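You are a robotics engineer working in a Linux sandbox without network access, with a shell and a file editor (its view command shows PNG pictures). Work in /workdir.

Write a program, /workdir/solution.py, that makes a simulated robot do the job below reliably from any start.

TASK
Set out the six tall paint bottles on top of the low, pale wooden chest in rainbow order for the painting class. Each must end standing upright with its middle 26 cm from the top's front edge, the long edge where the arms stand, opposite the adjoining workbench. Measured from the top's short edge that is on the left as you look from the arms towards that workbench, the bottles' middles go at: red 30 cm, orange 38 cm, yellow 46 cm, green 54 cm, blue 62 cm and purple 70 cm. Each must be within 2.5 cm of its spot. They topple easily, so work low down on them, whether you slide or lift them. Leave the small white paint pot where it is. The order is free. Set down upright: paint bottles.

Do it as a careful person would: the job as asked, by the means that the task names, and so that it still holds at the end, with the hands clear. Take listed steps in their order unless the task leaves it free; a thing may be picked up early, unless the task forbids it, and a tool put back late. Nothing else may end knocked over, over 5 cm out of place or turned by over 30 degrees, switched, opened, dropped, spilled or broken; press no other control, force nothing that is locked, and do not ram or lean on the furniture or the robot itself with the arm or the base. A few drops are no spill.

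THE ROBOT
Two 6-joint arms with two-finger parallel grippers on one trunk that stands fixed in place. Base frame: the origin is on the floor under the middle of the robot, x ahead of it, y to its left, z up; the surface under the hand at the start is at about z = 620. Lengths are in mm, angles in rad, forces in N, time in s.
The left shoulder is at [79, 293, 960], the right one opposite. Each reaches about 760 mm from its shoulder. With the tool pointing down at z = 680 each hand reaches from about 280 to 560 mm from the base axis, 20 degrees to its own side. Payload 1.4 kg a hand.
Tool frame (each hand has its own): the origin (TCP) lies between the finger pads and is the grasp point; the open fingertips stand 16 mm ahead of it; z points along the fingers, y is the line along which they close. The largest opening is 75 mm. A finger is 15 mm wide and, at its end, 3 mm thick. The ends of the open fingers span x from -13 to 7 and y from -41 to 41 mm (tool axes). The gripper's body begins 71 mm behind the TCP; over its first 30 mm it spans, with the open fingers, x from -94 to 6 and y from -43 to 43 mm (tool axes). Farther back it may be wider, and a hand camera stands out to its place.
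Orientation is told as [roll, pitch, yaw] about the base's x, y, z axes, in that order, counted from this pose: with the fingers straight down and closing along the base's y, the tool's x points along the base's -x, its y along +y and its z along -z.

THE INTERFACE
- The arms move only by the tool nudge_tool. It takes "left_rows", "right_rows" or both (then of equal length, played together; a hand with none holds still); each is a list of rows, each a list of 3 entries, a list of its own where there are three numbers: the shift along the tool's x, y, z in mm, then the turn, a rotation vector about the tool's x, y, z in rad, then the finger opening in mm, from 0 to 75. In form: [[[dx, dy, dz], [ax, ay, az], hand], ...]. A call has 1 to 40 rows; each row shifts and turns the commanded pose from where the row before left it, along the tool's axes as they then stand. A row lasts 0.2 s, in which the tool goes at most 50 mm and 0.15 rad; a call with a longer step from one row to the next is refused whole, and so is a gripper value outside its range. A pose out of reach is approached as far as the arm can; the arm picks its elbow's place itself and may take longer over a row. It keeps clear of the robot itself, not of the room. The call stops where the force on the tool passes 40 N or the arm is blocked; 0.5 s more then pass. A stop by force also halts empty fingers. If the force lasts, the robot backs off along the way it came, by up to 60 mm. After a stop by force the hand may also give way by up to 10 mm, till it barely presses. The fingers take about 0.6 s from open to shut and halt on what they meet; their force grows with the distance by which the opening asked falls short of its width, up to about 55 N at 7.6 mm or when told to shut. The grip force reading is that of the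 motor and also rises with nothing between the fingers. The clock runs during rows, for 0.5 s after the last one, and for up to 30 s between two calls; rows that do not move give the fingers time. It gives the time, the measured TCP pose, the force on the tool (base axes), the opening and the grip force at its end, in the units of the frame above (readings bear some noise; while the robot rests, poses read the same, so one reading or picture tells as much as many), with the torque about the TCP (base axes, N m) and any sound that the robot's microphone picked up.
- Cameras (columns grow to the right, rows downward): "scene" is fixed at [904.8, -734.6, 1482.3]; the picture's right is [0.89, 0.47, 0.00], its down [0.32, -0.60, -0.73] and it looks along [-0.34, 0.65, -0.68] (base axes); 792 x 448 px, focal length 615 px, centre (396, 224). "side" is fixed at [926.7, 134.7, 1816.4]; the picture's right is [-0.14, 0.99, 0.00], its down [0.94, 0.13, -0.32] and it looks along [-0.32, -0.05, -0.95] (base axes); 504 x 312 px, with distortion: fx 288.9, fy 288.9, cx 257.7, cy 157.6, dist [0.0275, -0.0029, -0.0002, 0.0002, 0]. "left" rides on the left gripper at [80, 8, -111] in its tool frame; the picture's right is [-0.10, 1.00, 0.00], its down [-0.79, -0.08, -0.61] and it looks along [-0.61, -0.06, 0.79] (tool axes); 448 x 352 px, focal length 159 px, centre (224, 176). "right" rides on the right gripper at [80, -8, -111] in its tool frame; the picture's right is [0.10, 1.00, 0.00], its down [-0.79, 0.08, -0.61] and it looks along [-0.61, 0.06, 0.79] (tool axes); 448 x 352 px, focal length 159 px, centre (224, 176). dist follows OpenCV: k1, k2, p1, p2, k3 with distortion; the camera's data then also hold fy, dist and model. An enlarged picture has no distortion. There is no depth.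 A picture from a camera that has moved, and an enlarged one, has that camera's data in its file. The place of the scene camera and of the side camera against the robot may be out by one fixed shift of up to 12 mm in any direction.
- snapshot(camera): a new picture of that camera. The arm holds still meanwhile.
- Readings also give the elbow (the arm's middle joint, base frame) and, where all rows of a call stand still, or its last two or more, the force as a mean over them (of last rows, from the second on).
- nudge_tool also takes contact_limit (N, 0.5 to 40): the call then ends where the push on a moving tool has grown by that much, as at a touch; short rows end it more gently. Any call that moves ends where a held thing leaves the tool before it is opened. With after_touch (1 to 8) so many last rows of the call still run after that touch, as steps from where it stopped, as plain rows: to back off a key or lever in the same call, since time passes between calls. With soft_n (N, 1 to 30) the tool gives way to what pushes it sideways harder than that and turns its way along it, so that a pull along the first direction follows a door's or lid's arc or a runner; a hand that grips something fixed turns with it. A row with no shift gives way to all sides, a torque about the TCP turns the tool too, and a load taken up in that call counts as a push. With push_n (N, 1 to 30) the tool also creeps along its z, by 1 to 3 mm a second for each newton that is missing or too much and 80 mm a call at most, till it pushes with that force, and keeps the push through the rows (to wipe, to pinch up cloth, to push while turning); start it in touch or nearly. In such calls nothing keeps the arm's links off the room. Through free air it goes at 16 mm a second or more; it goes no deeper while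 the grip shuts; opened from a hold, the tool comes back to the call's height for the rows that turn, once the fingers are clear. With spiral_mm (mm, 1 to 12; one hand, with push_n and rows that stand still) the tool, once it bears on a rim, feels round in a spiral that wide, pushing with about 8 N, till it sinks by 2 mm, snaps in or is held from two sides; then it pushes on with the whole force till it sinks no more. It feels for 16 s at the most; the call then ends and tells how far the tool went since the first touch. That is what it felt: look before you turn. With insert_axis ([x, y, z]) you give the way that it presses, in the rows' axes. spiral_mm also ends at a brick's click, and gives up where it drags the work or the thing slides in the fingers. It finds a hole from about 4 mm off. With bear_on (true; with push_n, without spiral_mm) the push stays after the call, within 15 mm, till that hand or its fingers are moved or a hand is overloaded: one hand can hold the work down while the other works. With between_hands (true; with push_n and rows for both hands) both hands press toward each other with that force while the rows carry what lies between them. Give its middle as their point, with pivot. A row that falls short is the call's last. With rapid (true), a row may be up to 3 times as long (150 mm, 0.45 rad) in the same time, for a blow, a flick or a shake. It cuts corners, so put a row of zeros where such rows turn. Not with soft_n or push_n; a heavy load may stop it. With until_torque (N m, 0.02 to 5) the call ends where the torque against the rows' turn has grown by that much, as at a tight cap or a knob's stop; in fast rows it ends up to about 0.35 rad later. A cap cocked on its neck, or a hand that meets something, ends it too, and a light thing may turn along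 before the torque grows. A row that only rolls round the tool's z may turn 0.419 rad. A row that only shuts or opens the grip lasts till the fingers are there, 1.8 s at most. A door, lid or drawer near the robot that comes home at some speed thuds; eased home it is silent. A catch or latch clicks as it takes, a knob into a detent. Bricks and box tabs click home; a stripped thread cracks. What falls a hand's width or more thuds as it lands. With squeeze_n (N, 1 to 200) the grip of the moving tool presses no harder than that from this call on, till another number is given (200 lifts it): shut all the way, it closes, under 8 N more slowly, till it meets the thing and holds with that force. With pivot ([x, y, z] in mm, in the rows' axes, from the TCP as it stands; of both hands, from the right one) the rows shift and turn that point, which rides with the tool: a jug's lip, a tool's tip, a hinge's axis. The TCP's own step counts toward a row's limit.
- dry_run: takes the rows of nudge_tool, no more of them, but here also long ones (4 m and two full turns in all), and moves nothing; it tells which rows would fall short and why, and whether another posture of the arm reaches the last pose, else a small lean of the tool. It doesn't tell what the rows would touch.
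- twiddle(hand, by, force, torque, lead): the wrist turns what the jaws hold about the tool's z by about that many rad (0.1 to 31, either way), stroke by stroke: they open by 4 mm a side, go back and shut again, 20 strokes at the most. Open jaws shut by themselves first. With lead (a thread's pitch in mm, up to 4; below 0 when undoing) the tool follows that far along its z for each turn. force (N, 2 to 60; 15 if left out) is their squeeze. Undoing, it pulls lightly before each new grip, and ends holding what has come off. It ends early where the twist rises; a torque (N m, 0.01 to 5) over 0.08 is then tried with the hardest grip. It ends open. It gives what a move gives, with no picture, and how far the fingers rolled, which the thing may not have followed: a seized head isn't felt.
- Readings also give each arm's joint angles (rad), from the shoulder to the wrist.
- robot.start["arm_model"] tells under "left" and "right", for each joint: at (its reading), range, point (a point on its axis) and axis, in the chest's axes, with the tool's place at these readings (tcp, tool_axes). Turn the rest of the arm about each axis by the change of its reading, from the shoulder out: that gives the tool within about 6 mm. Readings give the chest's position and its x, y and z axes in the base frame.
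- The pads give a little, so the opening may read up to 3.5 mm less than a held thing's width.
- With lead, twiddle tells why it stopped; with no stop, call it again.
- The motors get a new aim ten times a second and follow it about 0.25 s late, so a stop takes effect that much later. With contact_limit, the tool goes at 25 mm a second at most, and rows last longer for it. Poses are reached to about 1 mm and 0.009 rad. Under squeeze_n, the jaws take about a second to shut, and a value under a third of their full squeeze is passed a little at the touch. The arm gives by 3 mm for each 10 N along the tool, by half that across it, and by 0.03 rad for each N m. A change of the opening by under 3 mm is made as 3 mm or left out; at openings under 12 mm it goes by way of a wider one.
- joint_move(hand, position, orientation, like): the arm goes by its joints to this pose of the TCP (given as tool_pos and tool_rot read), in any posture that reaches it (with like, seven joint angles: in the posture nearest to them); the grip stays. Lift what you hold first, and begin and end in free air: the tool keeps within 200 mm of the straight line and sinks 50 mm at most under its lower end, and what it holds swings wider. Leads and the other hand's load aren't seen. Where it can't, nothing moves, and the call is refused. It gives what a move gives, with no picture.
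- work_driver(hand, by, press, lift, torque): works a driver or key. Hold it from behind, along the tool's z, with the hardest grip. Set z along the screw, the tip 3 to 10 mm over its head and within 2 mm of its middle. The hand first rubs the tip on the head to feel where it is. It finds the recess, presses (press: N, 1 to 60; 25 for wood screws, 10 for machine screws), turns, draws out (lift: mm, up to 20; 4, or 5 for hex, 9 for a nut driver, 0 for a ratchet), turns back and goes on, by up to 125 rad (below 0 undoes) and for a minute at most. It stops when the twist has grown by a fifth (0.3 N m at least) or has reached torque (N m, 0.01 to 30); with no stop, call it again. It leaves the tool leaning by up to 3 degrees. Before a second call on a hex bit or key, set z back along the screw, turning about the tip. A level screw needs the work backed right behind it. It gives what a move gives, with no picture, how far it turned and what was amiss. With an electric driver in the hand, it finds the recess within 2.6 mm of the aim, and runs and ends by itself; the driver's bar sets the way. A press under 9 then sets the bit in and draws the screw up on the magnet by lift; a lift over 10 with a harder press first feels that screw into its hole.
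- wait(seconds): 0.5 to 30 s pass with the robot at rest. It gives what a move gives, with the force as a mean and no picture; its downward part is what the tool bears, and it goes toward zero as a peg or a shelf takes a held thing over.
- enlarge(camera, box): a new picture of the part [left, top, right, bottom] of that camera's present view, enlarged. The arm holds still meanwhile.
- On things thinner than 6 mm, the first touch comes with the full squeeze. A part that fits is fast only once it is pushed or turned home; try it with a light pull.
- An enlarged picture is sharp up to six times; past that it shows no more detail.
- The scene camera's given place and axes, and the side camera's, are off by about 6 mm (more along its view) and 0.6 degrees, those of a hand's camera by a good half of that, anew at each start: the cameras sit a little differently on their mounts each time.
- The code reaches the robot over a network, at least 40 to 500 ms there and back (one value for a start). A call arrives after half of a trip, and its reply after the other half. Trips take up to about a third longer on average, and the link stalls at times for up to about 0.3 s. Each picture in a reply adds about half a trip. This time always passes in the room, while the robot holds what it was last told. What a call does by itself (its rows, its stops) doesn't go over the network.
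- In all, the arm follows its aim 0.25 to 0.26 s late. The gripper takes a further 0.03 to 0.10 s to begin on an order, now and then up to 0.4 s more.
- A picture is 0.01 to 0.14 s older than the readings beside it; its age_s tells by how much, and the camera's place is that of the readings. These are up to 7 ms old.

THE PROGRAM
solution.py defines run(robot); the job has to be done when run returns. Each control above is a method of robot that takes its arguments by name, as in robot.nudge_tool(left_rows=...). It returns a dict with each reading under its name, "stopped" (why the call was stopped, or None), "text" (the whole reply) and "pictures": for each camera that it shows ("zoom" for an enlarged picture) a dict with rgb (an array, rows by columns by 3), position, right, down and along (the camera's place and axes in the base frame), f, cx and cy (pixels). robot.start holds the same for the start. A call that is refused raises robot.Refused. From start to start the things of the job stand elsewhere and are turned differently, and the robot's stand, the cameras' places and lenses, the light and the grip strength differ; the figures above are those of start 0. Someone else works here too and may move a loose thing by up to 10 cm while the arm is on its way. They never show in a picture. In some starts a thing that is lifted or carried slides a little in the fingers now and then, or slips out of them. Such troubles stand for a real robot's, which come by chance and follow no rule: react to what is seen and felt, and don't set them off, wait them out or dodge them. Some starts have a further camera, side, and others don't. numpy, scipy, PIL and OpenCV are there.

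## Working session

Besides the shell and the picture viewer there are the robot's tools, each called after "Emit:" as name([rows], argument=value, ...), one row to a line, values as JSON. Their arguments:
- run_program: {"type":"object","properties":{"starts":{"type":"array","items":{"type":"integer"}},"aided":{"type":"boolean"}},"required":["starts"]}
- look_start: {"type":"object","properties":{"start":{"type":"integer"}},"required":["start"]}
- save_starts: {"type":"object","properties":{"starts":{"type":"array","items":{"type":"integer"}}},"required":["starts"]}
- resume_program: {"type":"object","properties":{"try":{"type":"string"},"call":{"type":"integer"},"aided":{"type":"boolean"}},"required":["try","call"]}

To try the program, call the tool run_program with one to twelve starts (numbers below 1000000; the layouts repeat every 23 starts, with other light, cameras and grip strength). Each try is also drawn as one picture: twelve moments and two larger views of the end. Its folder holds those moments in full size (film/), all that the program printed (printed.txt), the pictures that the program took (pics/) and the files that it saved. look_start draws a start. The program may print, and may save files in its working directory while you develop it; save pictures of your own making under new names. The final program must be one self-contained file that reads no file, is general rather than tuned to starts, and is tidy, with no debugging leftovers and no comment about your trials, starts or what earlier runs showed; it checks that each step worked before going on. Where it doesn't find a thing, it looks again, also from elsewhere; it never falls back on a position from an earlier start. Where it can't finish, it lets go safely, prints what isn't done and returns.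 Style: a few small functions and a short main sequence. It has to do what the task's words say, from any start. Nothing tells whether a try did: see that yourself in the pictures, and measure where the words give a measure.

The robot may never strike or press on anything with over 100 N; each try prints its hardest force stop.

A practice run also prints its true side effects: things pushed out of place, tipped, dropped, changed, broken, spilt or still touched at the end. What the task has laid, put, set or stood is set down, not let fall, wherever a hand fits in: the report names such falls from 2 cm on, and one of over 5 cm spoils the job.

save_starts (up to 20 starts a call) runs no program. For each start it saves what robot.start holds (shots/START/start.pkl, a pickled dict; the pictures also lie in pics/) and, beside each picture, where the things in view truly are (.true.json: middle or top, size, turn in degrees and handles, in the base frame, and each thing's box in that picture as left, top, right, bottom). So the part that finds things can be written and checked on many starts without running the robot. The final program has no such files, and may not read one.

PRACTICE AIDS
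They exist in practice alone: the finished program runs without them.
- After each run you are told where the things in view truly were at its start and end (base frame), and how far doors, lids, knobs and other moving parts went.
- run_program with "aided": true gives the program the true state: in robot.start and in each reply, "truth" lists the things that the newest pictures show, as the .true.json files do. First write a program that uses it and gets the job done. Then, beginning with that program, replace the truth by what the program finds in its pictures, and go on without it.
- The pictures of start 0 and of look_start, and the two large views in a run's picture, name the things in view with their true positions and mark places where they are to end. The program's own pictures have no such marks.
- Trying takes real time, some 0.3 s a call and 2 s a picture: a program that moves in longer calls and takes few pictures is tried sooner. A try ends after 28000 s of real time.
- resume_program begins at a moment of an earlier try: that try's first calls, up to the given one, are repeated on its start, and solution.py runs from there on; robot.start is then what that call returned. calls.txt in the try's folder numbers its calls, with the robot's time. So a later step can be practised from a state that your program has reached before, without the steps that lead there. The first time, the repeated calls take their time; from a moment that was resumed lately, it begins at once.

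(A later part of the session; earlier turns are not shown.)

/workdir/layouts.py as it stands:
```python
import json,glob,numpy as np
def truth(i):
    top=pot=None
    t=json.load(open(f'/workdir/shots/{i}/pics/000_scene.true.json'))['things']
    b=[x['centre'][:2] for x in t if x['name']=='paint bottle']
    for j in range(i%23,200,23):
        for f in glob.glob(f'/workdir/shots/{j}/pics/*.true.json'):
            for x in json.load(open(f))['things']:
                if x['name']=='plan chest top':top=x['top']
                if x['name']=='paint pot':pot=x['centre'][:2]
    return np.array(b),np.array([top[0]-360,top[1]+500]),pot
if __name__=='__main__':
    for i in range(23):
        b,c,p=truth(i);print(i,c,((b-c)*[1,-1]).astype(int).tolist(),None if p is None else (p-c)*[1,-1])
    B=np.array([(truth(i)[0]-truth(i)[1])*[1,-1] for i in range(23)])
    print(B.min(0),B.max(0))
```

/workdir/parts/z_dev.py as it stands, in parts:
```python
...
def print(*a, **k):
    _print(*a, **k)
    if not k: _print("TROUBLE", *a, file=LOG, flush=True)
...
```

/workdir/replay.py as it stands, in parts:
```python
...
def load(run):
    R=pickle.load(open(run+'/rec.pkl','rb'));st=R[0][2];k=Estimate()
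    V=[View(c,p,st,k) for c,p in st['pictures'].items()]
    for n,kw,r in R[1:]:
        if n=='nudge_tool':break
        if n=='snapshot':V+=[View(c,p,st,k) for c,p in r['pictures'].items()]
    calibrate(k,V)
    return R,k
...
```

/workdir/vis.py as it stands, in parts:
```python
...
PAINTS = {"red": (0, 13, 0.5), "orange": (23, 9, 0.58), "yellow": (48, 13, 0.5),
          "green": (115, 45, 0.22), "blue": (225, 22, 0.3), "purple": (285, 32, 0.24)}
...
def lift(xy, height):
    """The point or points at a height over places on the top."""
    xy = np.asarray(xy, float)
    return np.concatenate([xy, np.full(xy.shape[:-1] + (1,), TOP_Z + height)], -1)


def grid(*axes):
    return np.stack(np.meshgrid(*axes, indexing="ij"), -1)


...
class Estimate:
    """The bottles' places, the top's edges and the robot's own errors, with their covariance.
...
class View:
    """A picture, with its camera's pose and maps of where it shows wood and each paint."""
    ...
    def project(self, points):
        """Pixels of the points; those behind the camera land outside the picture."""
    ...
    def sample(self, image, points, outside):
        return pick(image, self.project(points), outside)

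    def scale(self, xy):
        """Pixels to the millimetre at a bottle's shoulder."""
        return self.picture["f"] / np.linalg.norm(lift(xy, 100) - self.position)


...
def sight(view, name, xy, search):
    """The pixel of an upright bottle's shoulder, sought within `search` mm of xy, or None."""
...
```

Emit:
run_program(starts=[230,234,240,242,247,249,251,252], aided=true)

```text
start 230: the program ran to its end; ended at 202 s after 141 calls; force stops 0; side effects: none; picture: runs/016_start230/film.png
truly, at the start (base frame, mm): paint bottle middle [363.0, 83.0, 691.0], turned -101.0 degrees; plan chest top top [600.0, 40.0, 620.0], turned -90.0 degrees; paint bottle middle [670.0, 234.0, 691.0], turned -79.0 degrees; paint bottle middle [390.0, 242.0, 691.0], turned -165.0 degrees; paint bottle middle [324.0, -25.0, 691.0], turned 161.0 degrees; paint bottle middle [471.0, -192.0, 691.0], turned -146.0 degrees; paint bottle middle [592.0, -20.0, 691.0], turned -151.0 degrees; top plan chest drawer middle [531.0, 40.0, 532.0], slid to 0.0 (shut 0.0, open 613.0)
truly, at the end (base frame, mm): paint bottle middle [505.0, 240.0, 691.0], turned -101.0 degrees; plan chest top top [600.0, 40.0, 620.0], turned -90.0 degrees; paint bottle middle [504.0, 163.0, 691.0], turned -84.0 degrees; paint bottle middle [504.0, 82.0, 691.0], turned -172.0 degrees; paint bottle middle [504.0, 3.0, 691.0], turned 79.0 degrees; paint bottle middle [503.0, -80.0, 691.0], turned -145.0 degrees; paint bottle middle [504.0, -164.0, 691.0], turned -55.0 degrees
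truly, parts that move: top plan chest drawer slides from 0 (shut) to 613 (open) mm: 0 at the start, 0 to 0 on the way, 0 at the end; second plan chest drawer slides from 0 (shut) to 613 (open) mm: 0 at the start, 0 to 0 on the way, 0 at the end
Trying anew: the blue bottle does not stand under the hand.

start 234: the program ran to its end; ended at 193 s after 151 calls; force stops 0; side effects: none; picture: runs/016_start234/film.png
truly, at the start (base frame, mm): paint bottle middle [497.0, 135.0, 691.0], turned 77.0 degrees; plan chest top top [650.0, 40.0, 620.0], turned -90.0 degrees; paint bottle middle [684.0, 159.0, 691.0], turned 90.0 degrees; paint bottle middle [472.0, 270.0, 691.0], turned 3.0 degrees; paint bottle middle [362.0, 34.0, 691.0], turned -157.0 degrees; paint bottle middle [397.0, -140.0, 691.0], turned -7.0 degrees; paint bottle middle [698.0, -78.0, 691.0], turned -129.0 degrees; top plan chest drawer middle [581.0, 40.0, 532.0], slid to 0.0 (shut 0.0, open 613.0)
truly, at the end (base frame, mm): paint bottle middle [551.0, 239.0, 691.0], turned 137.0 degrees; plan chest top top [650.0, 40.0, 620.0], turned -90.0 degrees; paint bottle middle [552.0, 161.0, 691.0], turned 120.0 degrees; paint bottle middle [555.0, 83.0, 691.0], turned 91.0 degrees; paint bottle middle [549.0, 0.0, 691.0], turned -165.0 degrees; paint bottle middle [555.0, -79.0, 691.0], turned -7.0 degrees; paint bottle middle [551.0, -161.0, 691.0], turned -114.0 degrees
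truly, parts that move: top plan chest drawer slides from 0 (shut) to 613 (open) mm: 0 at the start, 0 to 0 on the way, 0 at the end; second plan chest drawer slides from 0 (shut) to 613 (open) mm: 0 at the start, 0 to 0 on the way, 0 at the end; third plan chest drawer slides from 0 (shut) to 613 (open) mm: 0 at the start, 0 to 0 on the way, 0 at the end; fourth plan chest drawer slides from 0 (shut) to 613 (open) mm: 0 at the start, 0 to 0 on the way, 0 at the end
Trying anew: the red bottle does not stand under the hand.
Trying anew: things are not where they were.

start 240: the program ran to its end; ended at 273 s after 183 calls; force stops 0; side effects: none; picture: runs/016_start240/film.png
truly, at the start (base frame, mm): paint bottle middle [378.0, 208.0, 691.0], turned 11.0 degrees; plan chest top top [600.0, 40.0, 620.0], turned -90.0 degrees; paint bottle middle [741.0, 282.0, 691.0], turned 69.0 degrees; paint bottle middle [444.0, 422.0, 691.0], turned -48.0 degrees; paint bottle middle [408.0, 77.0, 691.0], turned 28.0 degrees; paint bottle middle [383.0, -3.0, 691.0], turned -98.0 degrees; paint bottle middle [703.0, 121.0, 691.0], turned -169.0 degrees; top plan chest drawer middle [531.0, 40.0, 532.0], slid to 0.0 (shut 0.0, open 613.0)
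truly, at the end (base frame, mm): paint bottle middle [504.0, 241.0, 691.0], turned 11.0 degrees; plan chest top top [600.0, 40.0, 620.0], turned -90.0 degrees; paint bottle middle [503.0, 163.0, 691.0], turned 19.0 degrees; paint bottle middle [502.0, 81.0, 691.0], turned -69.0 degrees; paint bottle middle [506.0, -4.0, 691.0], turned -39.0 degrees; paint bottle middle [505.0, -83.0, 691.0], turned -174.0 degrees; paint bottle middle [504.0, -156.0, 691.0], turned -175.0 degrees
truly, parts that move: top plan chest drawer slides from 0 (shut) to 613 (open) mm: 0 at the start, 0 to 0 on the way, 0 at the end; second plan chest drawer slides from 0 (shut) to 613 (open) mm: 0 at the start, 0 to 0 on the way, 0 at the end
Trying anew: things are not where they were.
Trying anew: things are not where they were.

start 242: the program ran to its end; ended at 329 s after 179 calls; force stops 0; side effects: none; picture: runs/016_start242/film.png
truly, at the start (base frame, mm): paint bottle middle [437.0, 69.0, 691.0], turned 3.0 degrees; plan chest top top [600.0, -60.0, 620.0], turned -90.0 degrees; paint bottle middle [598.0, 169.0, 691.0], turned -151.0 degrees; paint bottle middle [333.0, 204.0, 691.0], turned 174.0 degrees; paint bottle middle [421.0, -36.0, 691.0], turned 37.0 degrees; paint bottle middle [283.0, -207.0, 691.0], turned -58.0 degrees; paint bottle middle [582.0, -10.0, 691.0], turned 10.0 degrees; top plan chest drawer middle [531.0, -60.0, 532.0], slid to 0.0 (shut 0.0, open 613.0)
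truly, at the end (base frame, mm): paint bottle middle [504.0, 138.0, 691.0], turned 1.0 degrees; plan chest top top [600.0, -60.0, 620.0], turned -90.0 degrees; paint bottle middle [501.0, 55.0, 691.0], turned -30.0 degrees; paint bottle middle [502.0, -21.0, 691.0], turned 174.0 degrees; paint bottle middle [504.0, -104.0, 691.0], turned 43.0 degrees; paint bottle middle [502.0, -181.0, 691.0], turned -59.0 degrees; paint bottle middle [502.0, -258.0, 691.0], turned -1.0 degrees
truly, parts that move: top plan chest drawer slides from 0 (shut) to 613 (open) mm: 0 at the start, 0 to 0 on the way, 0 at the end; second plan chest drawer slides from 0 (shut) to 613 (open) mm: 0 at the start, 0 to 0 on the way, 0 at the end; third plan chest drawer slides from 0 (shut) to 613 (open) mm: 0 at the start, 0 to 0 on the way, 0 at the end; fourth plan chest drawer slides from 0 (shut) to 613 (open) mm: 0 at the start, 0 to 0 on the way, 0 at the end

start 247: the program ran to its end; ended at 237 s after 149 calls; force stops 0; side effects: none; picture: runs/016_start247/film.png
truly, at the start (base frame, mm): paint bottle middle [434.0, 216.0, 691.0], turned -5.0 degrees; plan chest top top [600.0, -10.0, 620.0], turned -90.0 degrees; paint bottle middle [646.0, 319.0, 691.0], turned 106.0 degrees; paint bottle middle [370.0, 363.0, 691.0], turned 93.0 degrees; paint bottle middle [402.0, 15.0, 691.0], turned -78.0 degrees; paint bottle middle [322.0, -132.0, 691.0], turned 60.0 degrees; paint bottle middle [635.0, 59.0, 691.0], turned 57.0 degrees; top plan chest drawer middle [531.0, -10.0, 532.0], slid to 0.0 (shut 0.0, open 613.0); second plan chest drawer middle [531.0, -10.0, 431.0], slid to 0.0 (shut 0.0, open 613.0)
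truly, at the end (base frame, mm): paint bottle middle [505.0, 189.0, 691.0], turned -4.0 degrees; plan chest top top [600.0, -10.0, 620.0], turned -90.0 degrees; paint bottle middle [498.0, 113.0, 691.0], turned 69.0 degrees; paint bottle middle [508.0, 29.0, 691.0], turned 56.0 degrees; paint bottle middle [502.0, -50.0, 691.0], turned -77.0 degrees; paint bottle middle [506.0, -130.0, 691.0], turned 60.0 degrees; paint bottle middle [502.0, -215.0, 691.0], turned 55.0 degrees
truly, parts that move: top plan chest drawer slides from 0 (shut) to 613 (open) mm: 0 at the start, 0 to 0 on the way, 0 at the end; second plan chest drawer slides from 0 (shut) to 613 (open) mm: 0 at the start, 0 to 0 on the way, 0 at the end; third plan chest drawer slides from 0 (shut) to 613 (open) mm: 0 at the start, 0 to 0 on the way, 0 at the end

start 249: the program ran to its end; ended at 212 s after 152 calls; force stops 0; side effects: none; picture: runs/016_start249/film.png
truly, at the start (base frame, mm): paint bottle middle [454.0, 2.0, 691.0], turned -134.0 degrees; plan chest top top [600.0, -10.0, 620.0], turned -90.0 degrees; paint bottle middle [726.0, 140.0, 691.0], turned 151.0 degrees; paint bottle middle [421.0, 123.0, 691.0], turned 166.0 degrees; paint bottle middle [386.0, -102.0, 691.0], turned -95.0 degrees; paint bottle middle [493.0, -209.0, 691.0], turned 71.0 degrees; paint bottle middle [641.0, -70.0, 691.0], turned 153.0 degrees; top plan chest drawer middle [531.0, -10.0, 532.0], slid to 0.0 (shut 0.0, open 613.0)
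truly, at the end (base frame, mm): paint bottle middle [506.0, 193.0, 691.0], turned 151.0 degrees; plan chest top top [600.0, -10.0, 620.0], turned -90.0 degrees; paint bottle middle [506.0, 113.0, 691.0], turned 99.0 degrees; paint bottle middle [502.0, 26.0, 691.0], turned 165.0 degrees; paint bottle middle [499.0, -51.0, 691.0], turned -90.0 degrees; paint bottle middle [505.0, -133.0, 691.0], turned 70.0 degrees; paint bottle middle [505.0, -206.0, 691.0], turned 152.0 degrees
truly, parts that move: top plan chest drawer slides from 0 (shut) to 613 (open) mm: 0 at the start, 0 to 0 on the way, 0 at the end; second plan chest drawer slides from 0 (shut) to 613 (open) mm: 0 at the start, 0 to 0 on the way, 0 at the end; third plan chest drawer slides from 0 (shut) to 613 (open) mm: 0 at the start, 0 to 0 on the way, 0 at the end
Trying anew: things are not where they were.
Trying anew: things are not where they were.

start 251: the program ran to its end; ended at 198 s after 151 calls; force stops 0; side effects: none; picture: runs/016_start251/film.png
truly, at the start (base frame, mm): paint bottle middle [409.0, -75.0, 691.0], turned -47.0 degrees; plan chest top top [600.0, -10.0, 620.0], turned -90.0 degrees; paint bottle middle [716.0, 55.0, 691.0], turned -60.0 degrees; paint bottle middle [403.0, 74.0, 691.0], turned -89.0 degrees; paint bottle middle [406.0, -178.0, 691.0], turned 123.0 degrees; paint bottle middle [441.0, -349.0, 691.0], turned 10.0 degrees; paint bottle middle [696.0, -273.0, 691.0], turned -85.0 degrees; top plan chest drawer middle [531.0, -10.0, 532.0], slid to 0.0 (shut 0.0, open 613.0)
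truly, at the end (base frame, mm): paint bottle middle [499.0, 183.0, 691.0], turned -90.0 degrees; plan chest top top [600.0, -10.0, 620.0], turned -90.0 degrees; paint bottle middle [503.0, 108.0, 691.0], turned -89.0 degrees; paint bottle middle [504.0, 26.0, 691.0], turned -90.0 degrees; paint bottle middle [504.0, -55.0, 691.0], turned 176.0 degrees; paint bottle middle [502.0, -132.0, 691.0], turned 11.0 degrees; paint bottle middle [498.0, -218.0, 691.0], turned -70.0 degrees
truly, parts that move: top plan chest drawer slides from 0 (shut) to 613 (open) mm: 0 at the start, 0 to 0 on the way, 0 at the end; second plan chest drawer slides from 0 (shut) to 613 (open) mm: 0 at the start, 0 to 0 on the way, 0 at the end
Trying anew: things are not where they were.
Trying anew: the red bottle does not stand under the hand.

start 252: the program ran to its end; ended at 242 s after 162 calls; force stops 0; side effects: none; picture: runs/016_start252/film.png
truly, at the start (base frame, mm): paint bottle middle [540.0, -147.0, 691.0], turned -121.0 degrees; plan chest top top [650.0, -10.0, 620.0], turned -90.0 degrees; paint bottle middle [731.0, -86.0, 691.0], turned -45.0 degrees; paint bottle middle [457.0, -34.0, 691.0], turned 107.0 degrees; paint bottle middle [390.0, -295.0, 691.0], turned 4.0 degrees; paint bottle middle [455.0, -383.0, 691.0], turned -62.0 degrees; paint bottle middle [704.0, -242.0, 691.0], turned 0.0 degrees
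truly, at the end (base frame, mm): paint bottle middle [554.0, 190.0, 691.0], turned -137.0 degrees; plan chest top top [650.0, -10.0, 620.0], turned -90.0 degrees; paint bottle middle [554.0, 107.0, 691.0], turned 13.0 degrees; paint bottle middle [553.0, 35.0, 691.0], turned 105.0 degrees; paint bottle middle [552.0, -54.0, 691.0], turned 41.0 degrees; paint bottle middle [552.0, -131.0, 691.0], turned -55.0 degrees; paint bottle middle [552.0, -213.0, 691.0], turned 14.0 degrees
truly, parts that move: top plan chest drawer slides from 0 (shut) to 613 (open) mm: 0 at the start, 0 to 0 on the way, 0 at the end; second plan chest drawer slides from 0 (shut) to 613 (open) mm: 0 at the start, 0 to 0 on the way, 0 at the end; third plan chest drawer slides from 0 (shut) to 613 (open) mm: 0 at the start, 0 to 0 on the way, 0 at the end
Trying anew: things are not where they were.
Trying anew: things are not where they were.
Trying anew: things are not where they were.
```

```bash
cd /workdir; for f in runs/016*/log.txt; do echo $f; python - $f <<'E'
import sys,re
L=open(sys.argv[1]).read().split('\n')
for i,l in enumerate(L):
    if l.startswith('FAKE'):
        looks=[x for x in L[i:] if x.startswith('look')][:4]
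        mv=[x for x in L[i:] if x.startswith('MOVE')][:1]
        j=['red','orange','yellow','green','blue','purple'].index(l.split()[1])
        print('  ',l,'|',mv[0].split()[1:3] if mv else '',[(x.split()[3][j],re.findall(r'err \[([^\]]*)\]',x)[0].split()[j]) for x in looks])
    if '!!MOVED' in l or 'short by' in l or 'stopped' in l: print('  ',l[:150])
E
done; python relstat.py 016
```

```text
runs/016_start230/log.txt
   FAKE blue [ 473.3 -194.4] -> [ 548.6 -134.8] | ['blue', 'left'] [('2', '2.'), ('3', '2.'), ('3', '1.'), ('2', '1.')]
   FAKE purple [ 505.5 -164.4] -> [ 531.4 -191.3] | ['green', 'right'] [('2', '1.'), ('2', '1.'), ('2', '0.'), ('2', '1.')]
   FAKE purple [ 505.3 -164.4] -> [ 448.6 -181.1] | ['red', 'left'] [('3', '0.'), ('1', '1.'), ('1', '2.'), ('2', '2.')]
runs/016_start234/log.txt
   FAKE red [495.2 137.5] -> [575.3  80.1] | ['red', 'left'] [('2', '2.'), ('3', '1.'), ('3', '1.'), ('1', '2.')]
   FAKE yellow [470.9 272.8] -> [431.9 312.3] | ['yellow', 'left'] [('3', '1.'), ('3', '1.'), ('3', '1.'), ('2', '3.')]
   FAKE orange [546.3 169.8] -> [489.4 169.7] | ['blue', 'right'] [('3', '5.'), ('2', '5.'), ('2', '4.'), ('2', '3.')]
runs/016_start240/log.txt
   FAKE green [401.6  83.3] -> [411.8  71. ] | ['purple', 'left'] [('0', '14.'), ('1', '10.'), ('1', '3.'), ('2', '1.')]
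   FAKE yellow [439.7 430.8] -> [474.6 452.5] | ['yellow', 'left'] [('2', '3.'), ('1', '2.'), ('2', '2.'), ('1', '4.')]
   FAKE red [375.6 215. ] -> [416.5 235.5] | ['red', 'left'] [('3', '2.'), ('3', '3.'), ('3', '2.'), ('2', '3.')]
runs/016_start242/log.txt
   FAKE orange [596.1 171.7] -> [561.7 176.5] | ['green', 'left'] [('3', '1.'), ('2', '2.'), ('3', '2.'), ('2', '2.')]
   FAKE green [ 498.4 -105.6] -> [514.5 -98.4] | ['green', 'right'] [('3', '3.'), ('1', '0.'), ('1', '1.'), ('0', '1.')]
   FAKE orange [500.1  56.1] -> [593.3  90.1] | ['green', 'right'] [('2', '1.'), ('2', '2.'), ('1', '2.'), ('3', '1.')]
runs/016_start247/log.txt
   FAKE blue [ 326.7 -133. ] -> [337.4 -96.4] | ['yellow', 'left'] [('3', '0.'), ('2', '1.'), ('3', '2.'), ('2', '1.')]
   FAKE orange [647.  319.3] -> [595.6 331.6] | ['purple', 'right'] [('3', '4.'), ('2', '3.'), ('2', '5.'), ('2', '7.')]
   FAKE blue [ 500.8 -126.8] -> [ 486.1 -121.6] |  [('3', '8.')]
runs/016_start249/log.txt
   FAKE blue [ 487.9 -205.8] -> [ 554.6 -189.2] | ['orange', 'left'] [('2', '0.'), ('2', '0.'), ('3', '0.'), ('3', '2.')]
   FAKE green [ 378.8 -100.9] -> [411.8 -98.7] | ['green', 'right'] [('3', '3.'), ('3', '4.'), ('3', '2.'), ('1', '3.')]
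   FAKE purple [628.2 -66.4] -> [ 651.2 -118. ] | ['purple', 'right'] [('2', '2.'), ('3', '3.'), ('3', '1.'), ('1', '4.')]
runs/016_start251/log.txt
   FAKE orange [713.9  54.5] -> [687.4  56.3] | ['orange', 'left'] [('3', '1.'), ('3', '2.'), ('2', '1.'), ('2', '1.')]
   FAKE purple [ 697.3 -274.6] -> [ 624.7 -312.7] | ['blue', 'right'] [('3', '0.'), ('2', '1.'), ('2', '3.'), ('3', '1.')]
   FAKE red [410.5 -76.2] -> [ 374.1 -154.1] | ['red', 'left'] [('2', '2.'), ('3', '3.'), ('3', '1.'), ('2', '2.')]
runs/016_start252/log.txt
   FAKE red [ 538.1 -142.9] -> [ 578.5 -113.5] | ['red', 'left'] [('3', '1.'), ('3', '1.'), ('3', '1.'), ('1', '2.')]
   FAKE yellow [454.3 -28.4] -> [365.4 -71.9] | ['yellow', 'left'] [('3', '2.'), ('3', '2.'), ('3', '1.'), ('0', '2.')]
   FAKE blue [ 456.8 -380.9] -> [ 415.4 -381.8] | ['blue', 'right'] [('3', '6.'), ('3', '6.'), ('3', '5.'), ('0', '3.')]
51
cols: lag(f,l) aftercorr(f,l) jump(f,l,z) top(f,l)
mean [-1.8  0.1  0.4 -0.5  0.6  0.3 -0.2 -0.7  1.1]
sd [2.1 3.2 1.1 2.  1.9 2.5 1.8 1.7 4. ]
max [5.  8.4 3.  3.9 6.7 8.3 9.7 5.2 9.8]
```

Emit:
save_starts(starts=[1000,1001,1002,1003,1004,1005,1006,1007,1008,1009,1010,1011,1012,1013,1014,1015,1016,1017,1018,1019])

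```text
shots/1000: start.pkl, pics/000_scene.true.json, pics/000_right.true.json, pics/000_left.true.json, pics/000_side.true.json
shots/1001: start.pkl, pics/000_scene.true.json, pics/000_right.true.json, pics/000_left.true.json, pics/000_side.true.json
shots/1002: start.pkl, pics/000_scene.true.json, pics/000_right.true.json, pics/000_left.true.json, pics/000_side.true.json
shots/1003: start.pkl, pics/000_scene.true.json, pics/000_right.true.json, pics/000_left.true.json, pics/000_side.true.json
shots/1004: start.pkl, pics/000_scene.true.json, pics/000_right.true.json, pics/000_left.true.json, pics/000_side.true.json
shots/1005: start.pkl, pics/000_scene.true.json, pics/000_right.true.json, pics/000_left.true.json, pics/000_side.true.json
shots/1006: start.pkl, pics/000_scene.true.json, pics/000_right.true.json, pics/000_left.true.json, pics/000_side.true.json
shots/1007: start.pkl, pics/000_scene.true.json, pics/000_right.true.json, pics/000_left.true.json, pics/000_side.true.json
shots/1008: start.pkl, pics/000_scene.true.json, pics/000_right.true.json, pics/000_left.true.json, pics/000_side.true.json
shots/1009: start.pkl, pics/000_scene.true.json, pics/000_right.true.json, pics/000_left.true.json, pics/000_side.true.json
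shots/1010: start.pkl, pics/000_scene.true.json, pics/000_right.true.json, pics/000_left.true.json, pics/000_side.true.json
shots/1011: start.pkl, pics/000_scene.true.json, pics/000_right.true.json, pics/000_left.true.json, pics/000_side.true.json
shots/1012: start.pkl, pics/000_scene.true.json, pics/000_right.true.json, pics/000_left.true.json, pics/000_side.true.json
shots/1013: start.pkl, pics/000_scene.true.json, pics/000_right.true.json, pics/000_left.true.json, pics/000_side.true.json
shots/1014: start.pkl, pics/000_scene.true.json, pics/000_right.true.json, pics/000_left.true.json, pics/000_side.true.json
shots/1015: start.pkl, pics/000_scene.true.json, pics/000_right.true.json, pics/000_left.true.json, pics/000_side.true.json
shots/1016: start.pkl, pics/000_scene.true.json, pics/000_right.true.json, pics/000_left.true.json, pics/000_side.true.json
shots/1017: start.pkl, pics/000_scene.true.json, pics/000_right.true.json, pics/000_left.true.json, pics/000_side.true.json
shots/1018: start.pkl, pics/000_scene.true.json, pics/000_right.true.json, pics/000_left.true.json, pics/000_side.true.json
shots/1019: start.pkl, pics/000_scene.true.json, pics/000_right.true.json, pics/000_left.true.json, pics/000_side.true.json
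```

Emit:
save_starts(starts=[50020,50021,50022,50023,50024,50025,50026,50027,50028,50029,50030,50031,50032,50033,50034,50035,50036,50037,50038,50039])

```text
shots/50020: start.pkl, pics/000_scene.true.json, pics/000_right.true.json, pics/000_left.true.json, pics/000_side.true.json
shots/50021: start.pkl, pics/000_scene.true.json, pics/000_right.true.json, pics/000_left.true.json, pics/000_side.true.json
shots/50022: start.pkl, pics/000_scene.true.json, pics/000_right.true.json, pics/000_left.true.json, pics/000_side.true.json
shots/50023: start.pkl, pics/000_scene.true.json, pics/000_right.true.json, pics/000_left.true.json, pics/000_side.true.json
shots/50024: start.pkl, pics/000_scene.true.json, pics/000_right.true.json, pics/000_left.true.json, pics/000_side.true.json
shots/50025: start.pkl, pics/000_scene.true.json, pics/000_right.true.json, pics/000_left.true.json, pics/000_side.true.json
shots/50026: start.pkl, pics/000_scene.true.json, pics/000_right.true.json, pics/000_left.true.json, pics/000_side.true.json
shots/50027: start.pkl, pics/000_scene.true.json, pics/000_right.true.json, pics/000_left.true.json, pics/000_side.true.json
shots/50028: start.pkl, pics/000_scene.true.json, pics/000_right.true.json, pics/000_left.true.json, pics/000_side.true.json
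shots/50029: start.pkl, pics/000_scene.true.json, pics/000_right.true.json, pics/000_left.true.json, pics/000_side.true.json
shots/50030: start.pkl, pics/000_scene.true.json, pics/000_right.true.json, pics/000_left.true.json, pics/000_side.true.json
shots/50031: start.pkl, pics/000_scene.true.json, pics/000_right.true.json, pics/000_left.true.json, pics/000_side.true.json
shots/50032: start.pkl, pics/000_scene.true.json, pics/000_right.true.json, pics/000_left.true.json, pics/000_side.true.json
shots/50033: start.pkl, pics/000_scene.true.json, pics/000_right.true.json, pics/000_left.true.json, pics/000_side.true.json
shots/50034: start.pkl, pics/000_scene.true.json, pics/000_right.true.json, pics/000_left.true.json, pics/000_side.true.json
shots/50035: start.pkl, pics/000_scene.true.json, pics/000_right.true.json, pics/000_left.true.json, pics/000_side.true.json
shots/50036: start.pkl, pics/000_scene.true.json, pics/000_right.true.json, pics/000_left.true.json, pics/000_side.true.json
shots/50037: start.pkl, pics/000_scene.true.json, pics/000_right.true.json, pics/000_left.true.json, pics/000_side.true.json
shots/50038: start.pkl, pics/000_scene.true.json, pics/000_right.true.json, pics/000_left.true.json, pics/000_side.true.json
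shots/50039: start.pkl, pics/000_scene.true.json, pics/000_right.true.json, pics/000_left.true.json, pics/000_side.true.json
```

Emit:
save_starts(starts=[900040,900041,900042,900043,900044,900045,900046,900047,900048,900049,900050,900051,900052,900053,900054,900055,900056,900057,900058,900059])

```text
shots/900040: start.pkl, pics/000_scene.true.json, pics/000_right.true.json, pics/000_left.true.json, pics/000_side.true.json
shots/900041: start.pkl, pics/000_scene.true.json, pics/000_right.true.json, pics/000_left.true.json, pics/000_side.true.json
shots/900042: start.pkl, pics/000_scene.true.json, pics/000_right.true.json, pics/000_left.true.json, pics/000_side.true.json
shots/900043: start.pkl, pics/000_scene.true.json, pics/000_right.true.json, pics/000_left.true.json, pics/000_side.true.json
shots/900044: start.pkl, pics/000_scene.true.json, pics/000_right.true.json, pics/000_left.true.json, pics/000_side.true.json
shots/900045: start.pkl, pics/000_scene.true.json, pics/000_right.true.json, pics/000_left.true.json, pics/000_side.true.json
shots/900046: start.pkl, pics/000_scene.true.json, pics/000_right.true.json, pics/000_left.true.json, pics/000_side.true.json
shots/900047: start.pkl, pics/000_scene.true.json, pics/000_right.true.json, pics/000_left.true.json, pics/000_side.true.json
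shots/900048: start.pkl, pics/000_scene.true.json, pics/000_right.true.json, pics/000_left.true.json, pics/000_side.true.json
shots/900049: start.pkl, pics/000_scene.true.json, pics/000_right.true.json, pics/000_left.true.json, pics/000_side.true.json
shots/900050: start.pkl, pics/000_scene.true.json, pics/000_right.true.json, pics/000_left.true.json, pics/000_side.true.json
shots/900051: start.pkl, pics/000_scene.true.json, pics/000_right.true.json, pics/000_left.true.json, pics/000_side.true.json
shots/900052: start.pkl, pics/000_scene.true.json, pics/000_right.true.json, pics/000_left.true.json, pics/000_side.true.json
shots/900053: start.pkl, pics/000_scene.true.json, pics/000_right.true.json, pics/000_left.true.json, pics/000_side.true.json
shots/900054: start.pkl, pics/000_scene.true.json, pics/000_right.true.json, pics/000_left.true.json, pics/000_side.true.json
shots/900055: start.pkl, pics/000_scene.true.json, pics/000_right.true.json, pics/000_left.true.json, pics/000_side.true.json
shots/900056: start.pkl, pics/000_scene.true.json, pics/000_right.true.json, pics/000_left.true.json, pics/000_side.true.json
shots/900057: start.pkl, pics/000_scene.true.json, pics/000_right.true.json, pics/000_left.true.json, pics/000_side.true.json
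shots/900058: start.pkl, pics/000_scene.true.json, pics/000_right.true.json, pics/000_left.true.json, pics/000_side.true.json
shots/900059: start.pkl, pics/000_scene.true.json, pics/000_right.true.json, pics/000_left.true.json, pics/000_side.true.json
```

```bash
cd /workdir; cat > evalcol.py <<'E'
"""colour margins of each paint in the start pictures"""
import pickle,glob,sys
from vis import *
from layouts import truth
np.set_printoptions(precision=2,suppress=True,linewidth=200)
rows=[]
for f in sorted(glob.glob('shots/*/start.pkl'),key=lambda f:int(f.split('/')[1])):
    i=int(f.split('/')[1]);s=pickle.load(open(f,'rb'));b,co,pot=truth(i%23);k=Estimate()
    for ci,c in enumerate(('scene','side','left','right')):
        v=View(c,s['pictures'][c],s,k)
        rgb=cv2.GaussianBlur(v.picture['rgb'].astype(np.float32)/255,(3,3),.6);hsv=cv2.cvtColor(rgb,cv2.COLOR_RGB2HSV)
        wood=np.median(v.sample(rgb,lift(grid(np.arange(330,850,15),np.arange(-400,400,15)),0),np.nan).reshape(-1,3)[::1],axis=0) if 0 else None
        for j,n in enumerate(PAINTS):
            px=sight(v,n,b[j].astype(float),45)
            p0=v.project(lift(b[j],100));inside=(p0>15).all() and (p0<np.array(v.wood.shape[::-1])-15).all()
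            h=[np.nan]*3
            if px is not None:
                x,y=np.round(px).astype(int);r=int(max(1,14*v.scale(b[j])))
                P=hsv[max(y-r,0):y+r+1,max(x-r,0):x+r+1].reshape(-1,3);C=v.cover[n][max(y-r,0):y+r+1,max(x-r,0):x+r+1].ravel()
                P=P[C>.8]
                if len(P): h=np.median(np.c_[(P[:,0]-PAINTS[n][0]+180)%360-180,P[:,1],P[:,2]],0)
            rows.append([i,ci,j,inside,px is not None,*h,(v.cover[n]>.6).mean()])
R=np.array(rows,float);np.save('col.npy',R)
for j,n in enumerate(PAINTS):
    for ci,c in enumerate(('scene','side','left','right')):
        m=(R[:,2]==j)&(R[:,1]==ci)&(R[:,3]==1)
        if m.sum()<3: continue
        print(n,c,int(m.sum()),'found',R[m,4].mean().round(2),'hue',np.nanpercentile(R[m,5],[0,50,100]).round(),PAINTS[n],'sat',np.nanpercentile(R[m,6],[0,50]),'area',np.percentile(R[m,8],[50,100])*100)
E
python evalcol.py 2>&1 | grep -v Warn
```

```text
red scene 100 found 1.0 hue [-1.  2.  4.] (0, 13, 0.5) sat [0.64 0.74] area [0.28 3.44]
red side 100 found 0.72 hue [0. 3. 6.] (0, 13, 0.5) sat [0.66 0.74] area [0.33 4.16]
red left 97 found 0.95 hue [-2.  2.  9.] (0, 13, 0.5) sat [0.32 0.72] area [0.67 1.62]
red right 93 found 0.98 hue [0. 2. 4.] (0, 13, 0.5) sat [0.68 0.74] area [0.6  1.53]
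orange scene 100 found 1.0 hue [-1.  2.  4.] (23, 9, 0.58) sat [0.72 0.81] area [0.48 6.45]
orange side 100 found 0.83 hue [-0.  2.  3.] (23, 9, 0.58) sat [0.65 0.79] area [0.29 1.79]
orange left 100 found 0.89 hue [-2.  2.  6.] (23, 9, 0.58) sat [0.59 0.8 ] area [0.41 1.73]
orange right 100 found 0.45 hue [-1.  2.  3.] (23, 9, 0.58) sat [0.72 0.78] area [0.39 1.65]
yellow scene 100 found 0.85 hue [-6. -2.  1.] (48, 13, 0.5) sat [0.69 0.78] area [0.3  1.54]
yellow side 100 found 0.49 hue [-6. -2.  1.] (48, 13, 0.5) sat [0.61 0.77] area [0.2  2.14]
yellow left 98 found 0.94 hue [-13.  -2.   4.] (48, 13, 0.5) sat [0.25 0.76] area [0.78 1.46]
yellow right 68 found 0.94 hue [-7. -2.  2.] (48, 13, 0.5) sat [0.73 0.79] area [0.8  1.53]
green scene 100 found 1.0 hue [-10.   2.  14.] (115, 45, 0.22) sat [0.37 0.44] area [0.18 0.39]
green side 100 found 0.75 hue [-15.  -2.   9.] (115, 45, 0.22) sat [0.34 0.43] area [0.12 0.51]
green left 92 found 0.97 hue [-14.   5.  22.] (115, 45, 0.22) sat [0.37 0.45] area [1.33 2.73]
green right 100 found 0.99 hue [-16.   3.  17.] (115, 45, 0.22) sat [0.23 0.43] area [1.58 2.52]
blue scene 100 found 1.0 hue [-3. -2.  0.] (225, 22, 0.3) sat [0.56 0.63] area [0.24 1.42]
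blue side 100 found 0.91 hue [-3. -1.  5.] (225, 22, 0.3) sat [0.23 0.59] area [0.12 0.74]
blue left 69 found 0.93 hue [-4. -2. -1.] (225, 22, 0.3) sat [0.6  0.66] area [0.51 1.74]
blue right 100 found 0.96 hue [-3. -1.  9.] (225, 22, 0.3) sat [0.37 0.63] area [0.45 0.9 ]
purple scene 100 found 1.0 hue [-17.  -5.  11.] (285, 32, 0.24) sat [0.42 0.47] area [0.17 0.69]
purple side 100 found 0.99 hue [-20.  -2.  21.] (285, 32, 0.24) sat [0.27 0.42] area [0.09 0.47]
purple left 98 found 0.49 hue [-25. -12.   2.] (285, 32, 0.24) sat [0.41 0.47] area [0.16 0.71]
purple right 100 found 0.68 hue [-18. -11.   4.] (285, 32, 0.24) sat [0.4  0.49] area [0.18 0.55]
```

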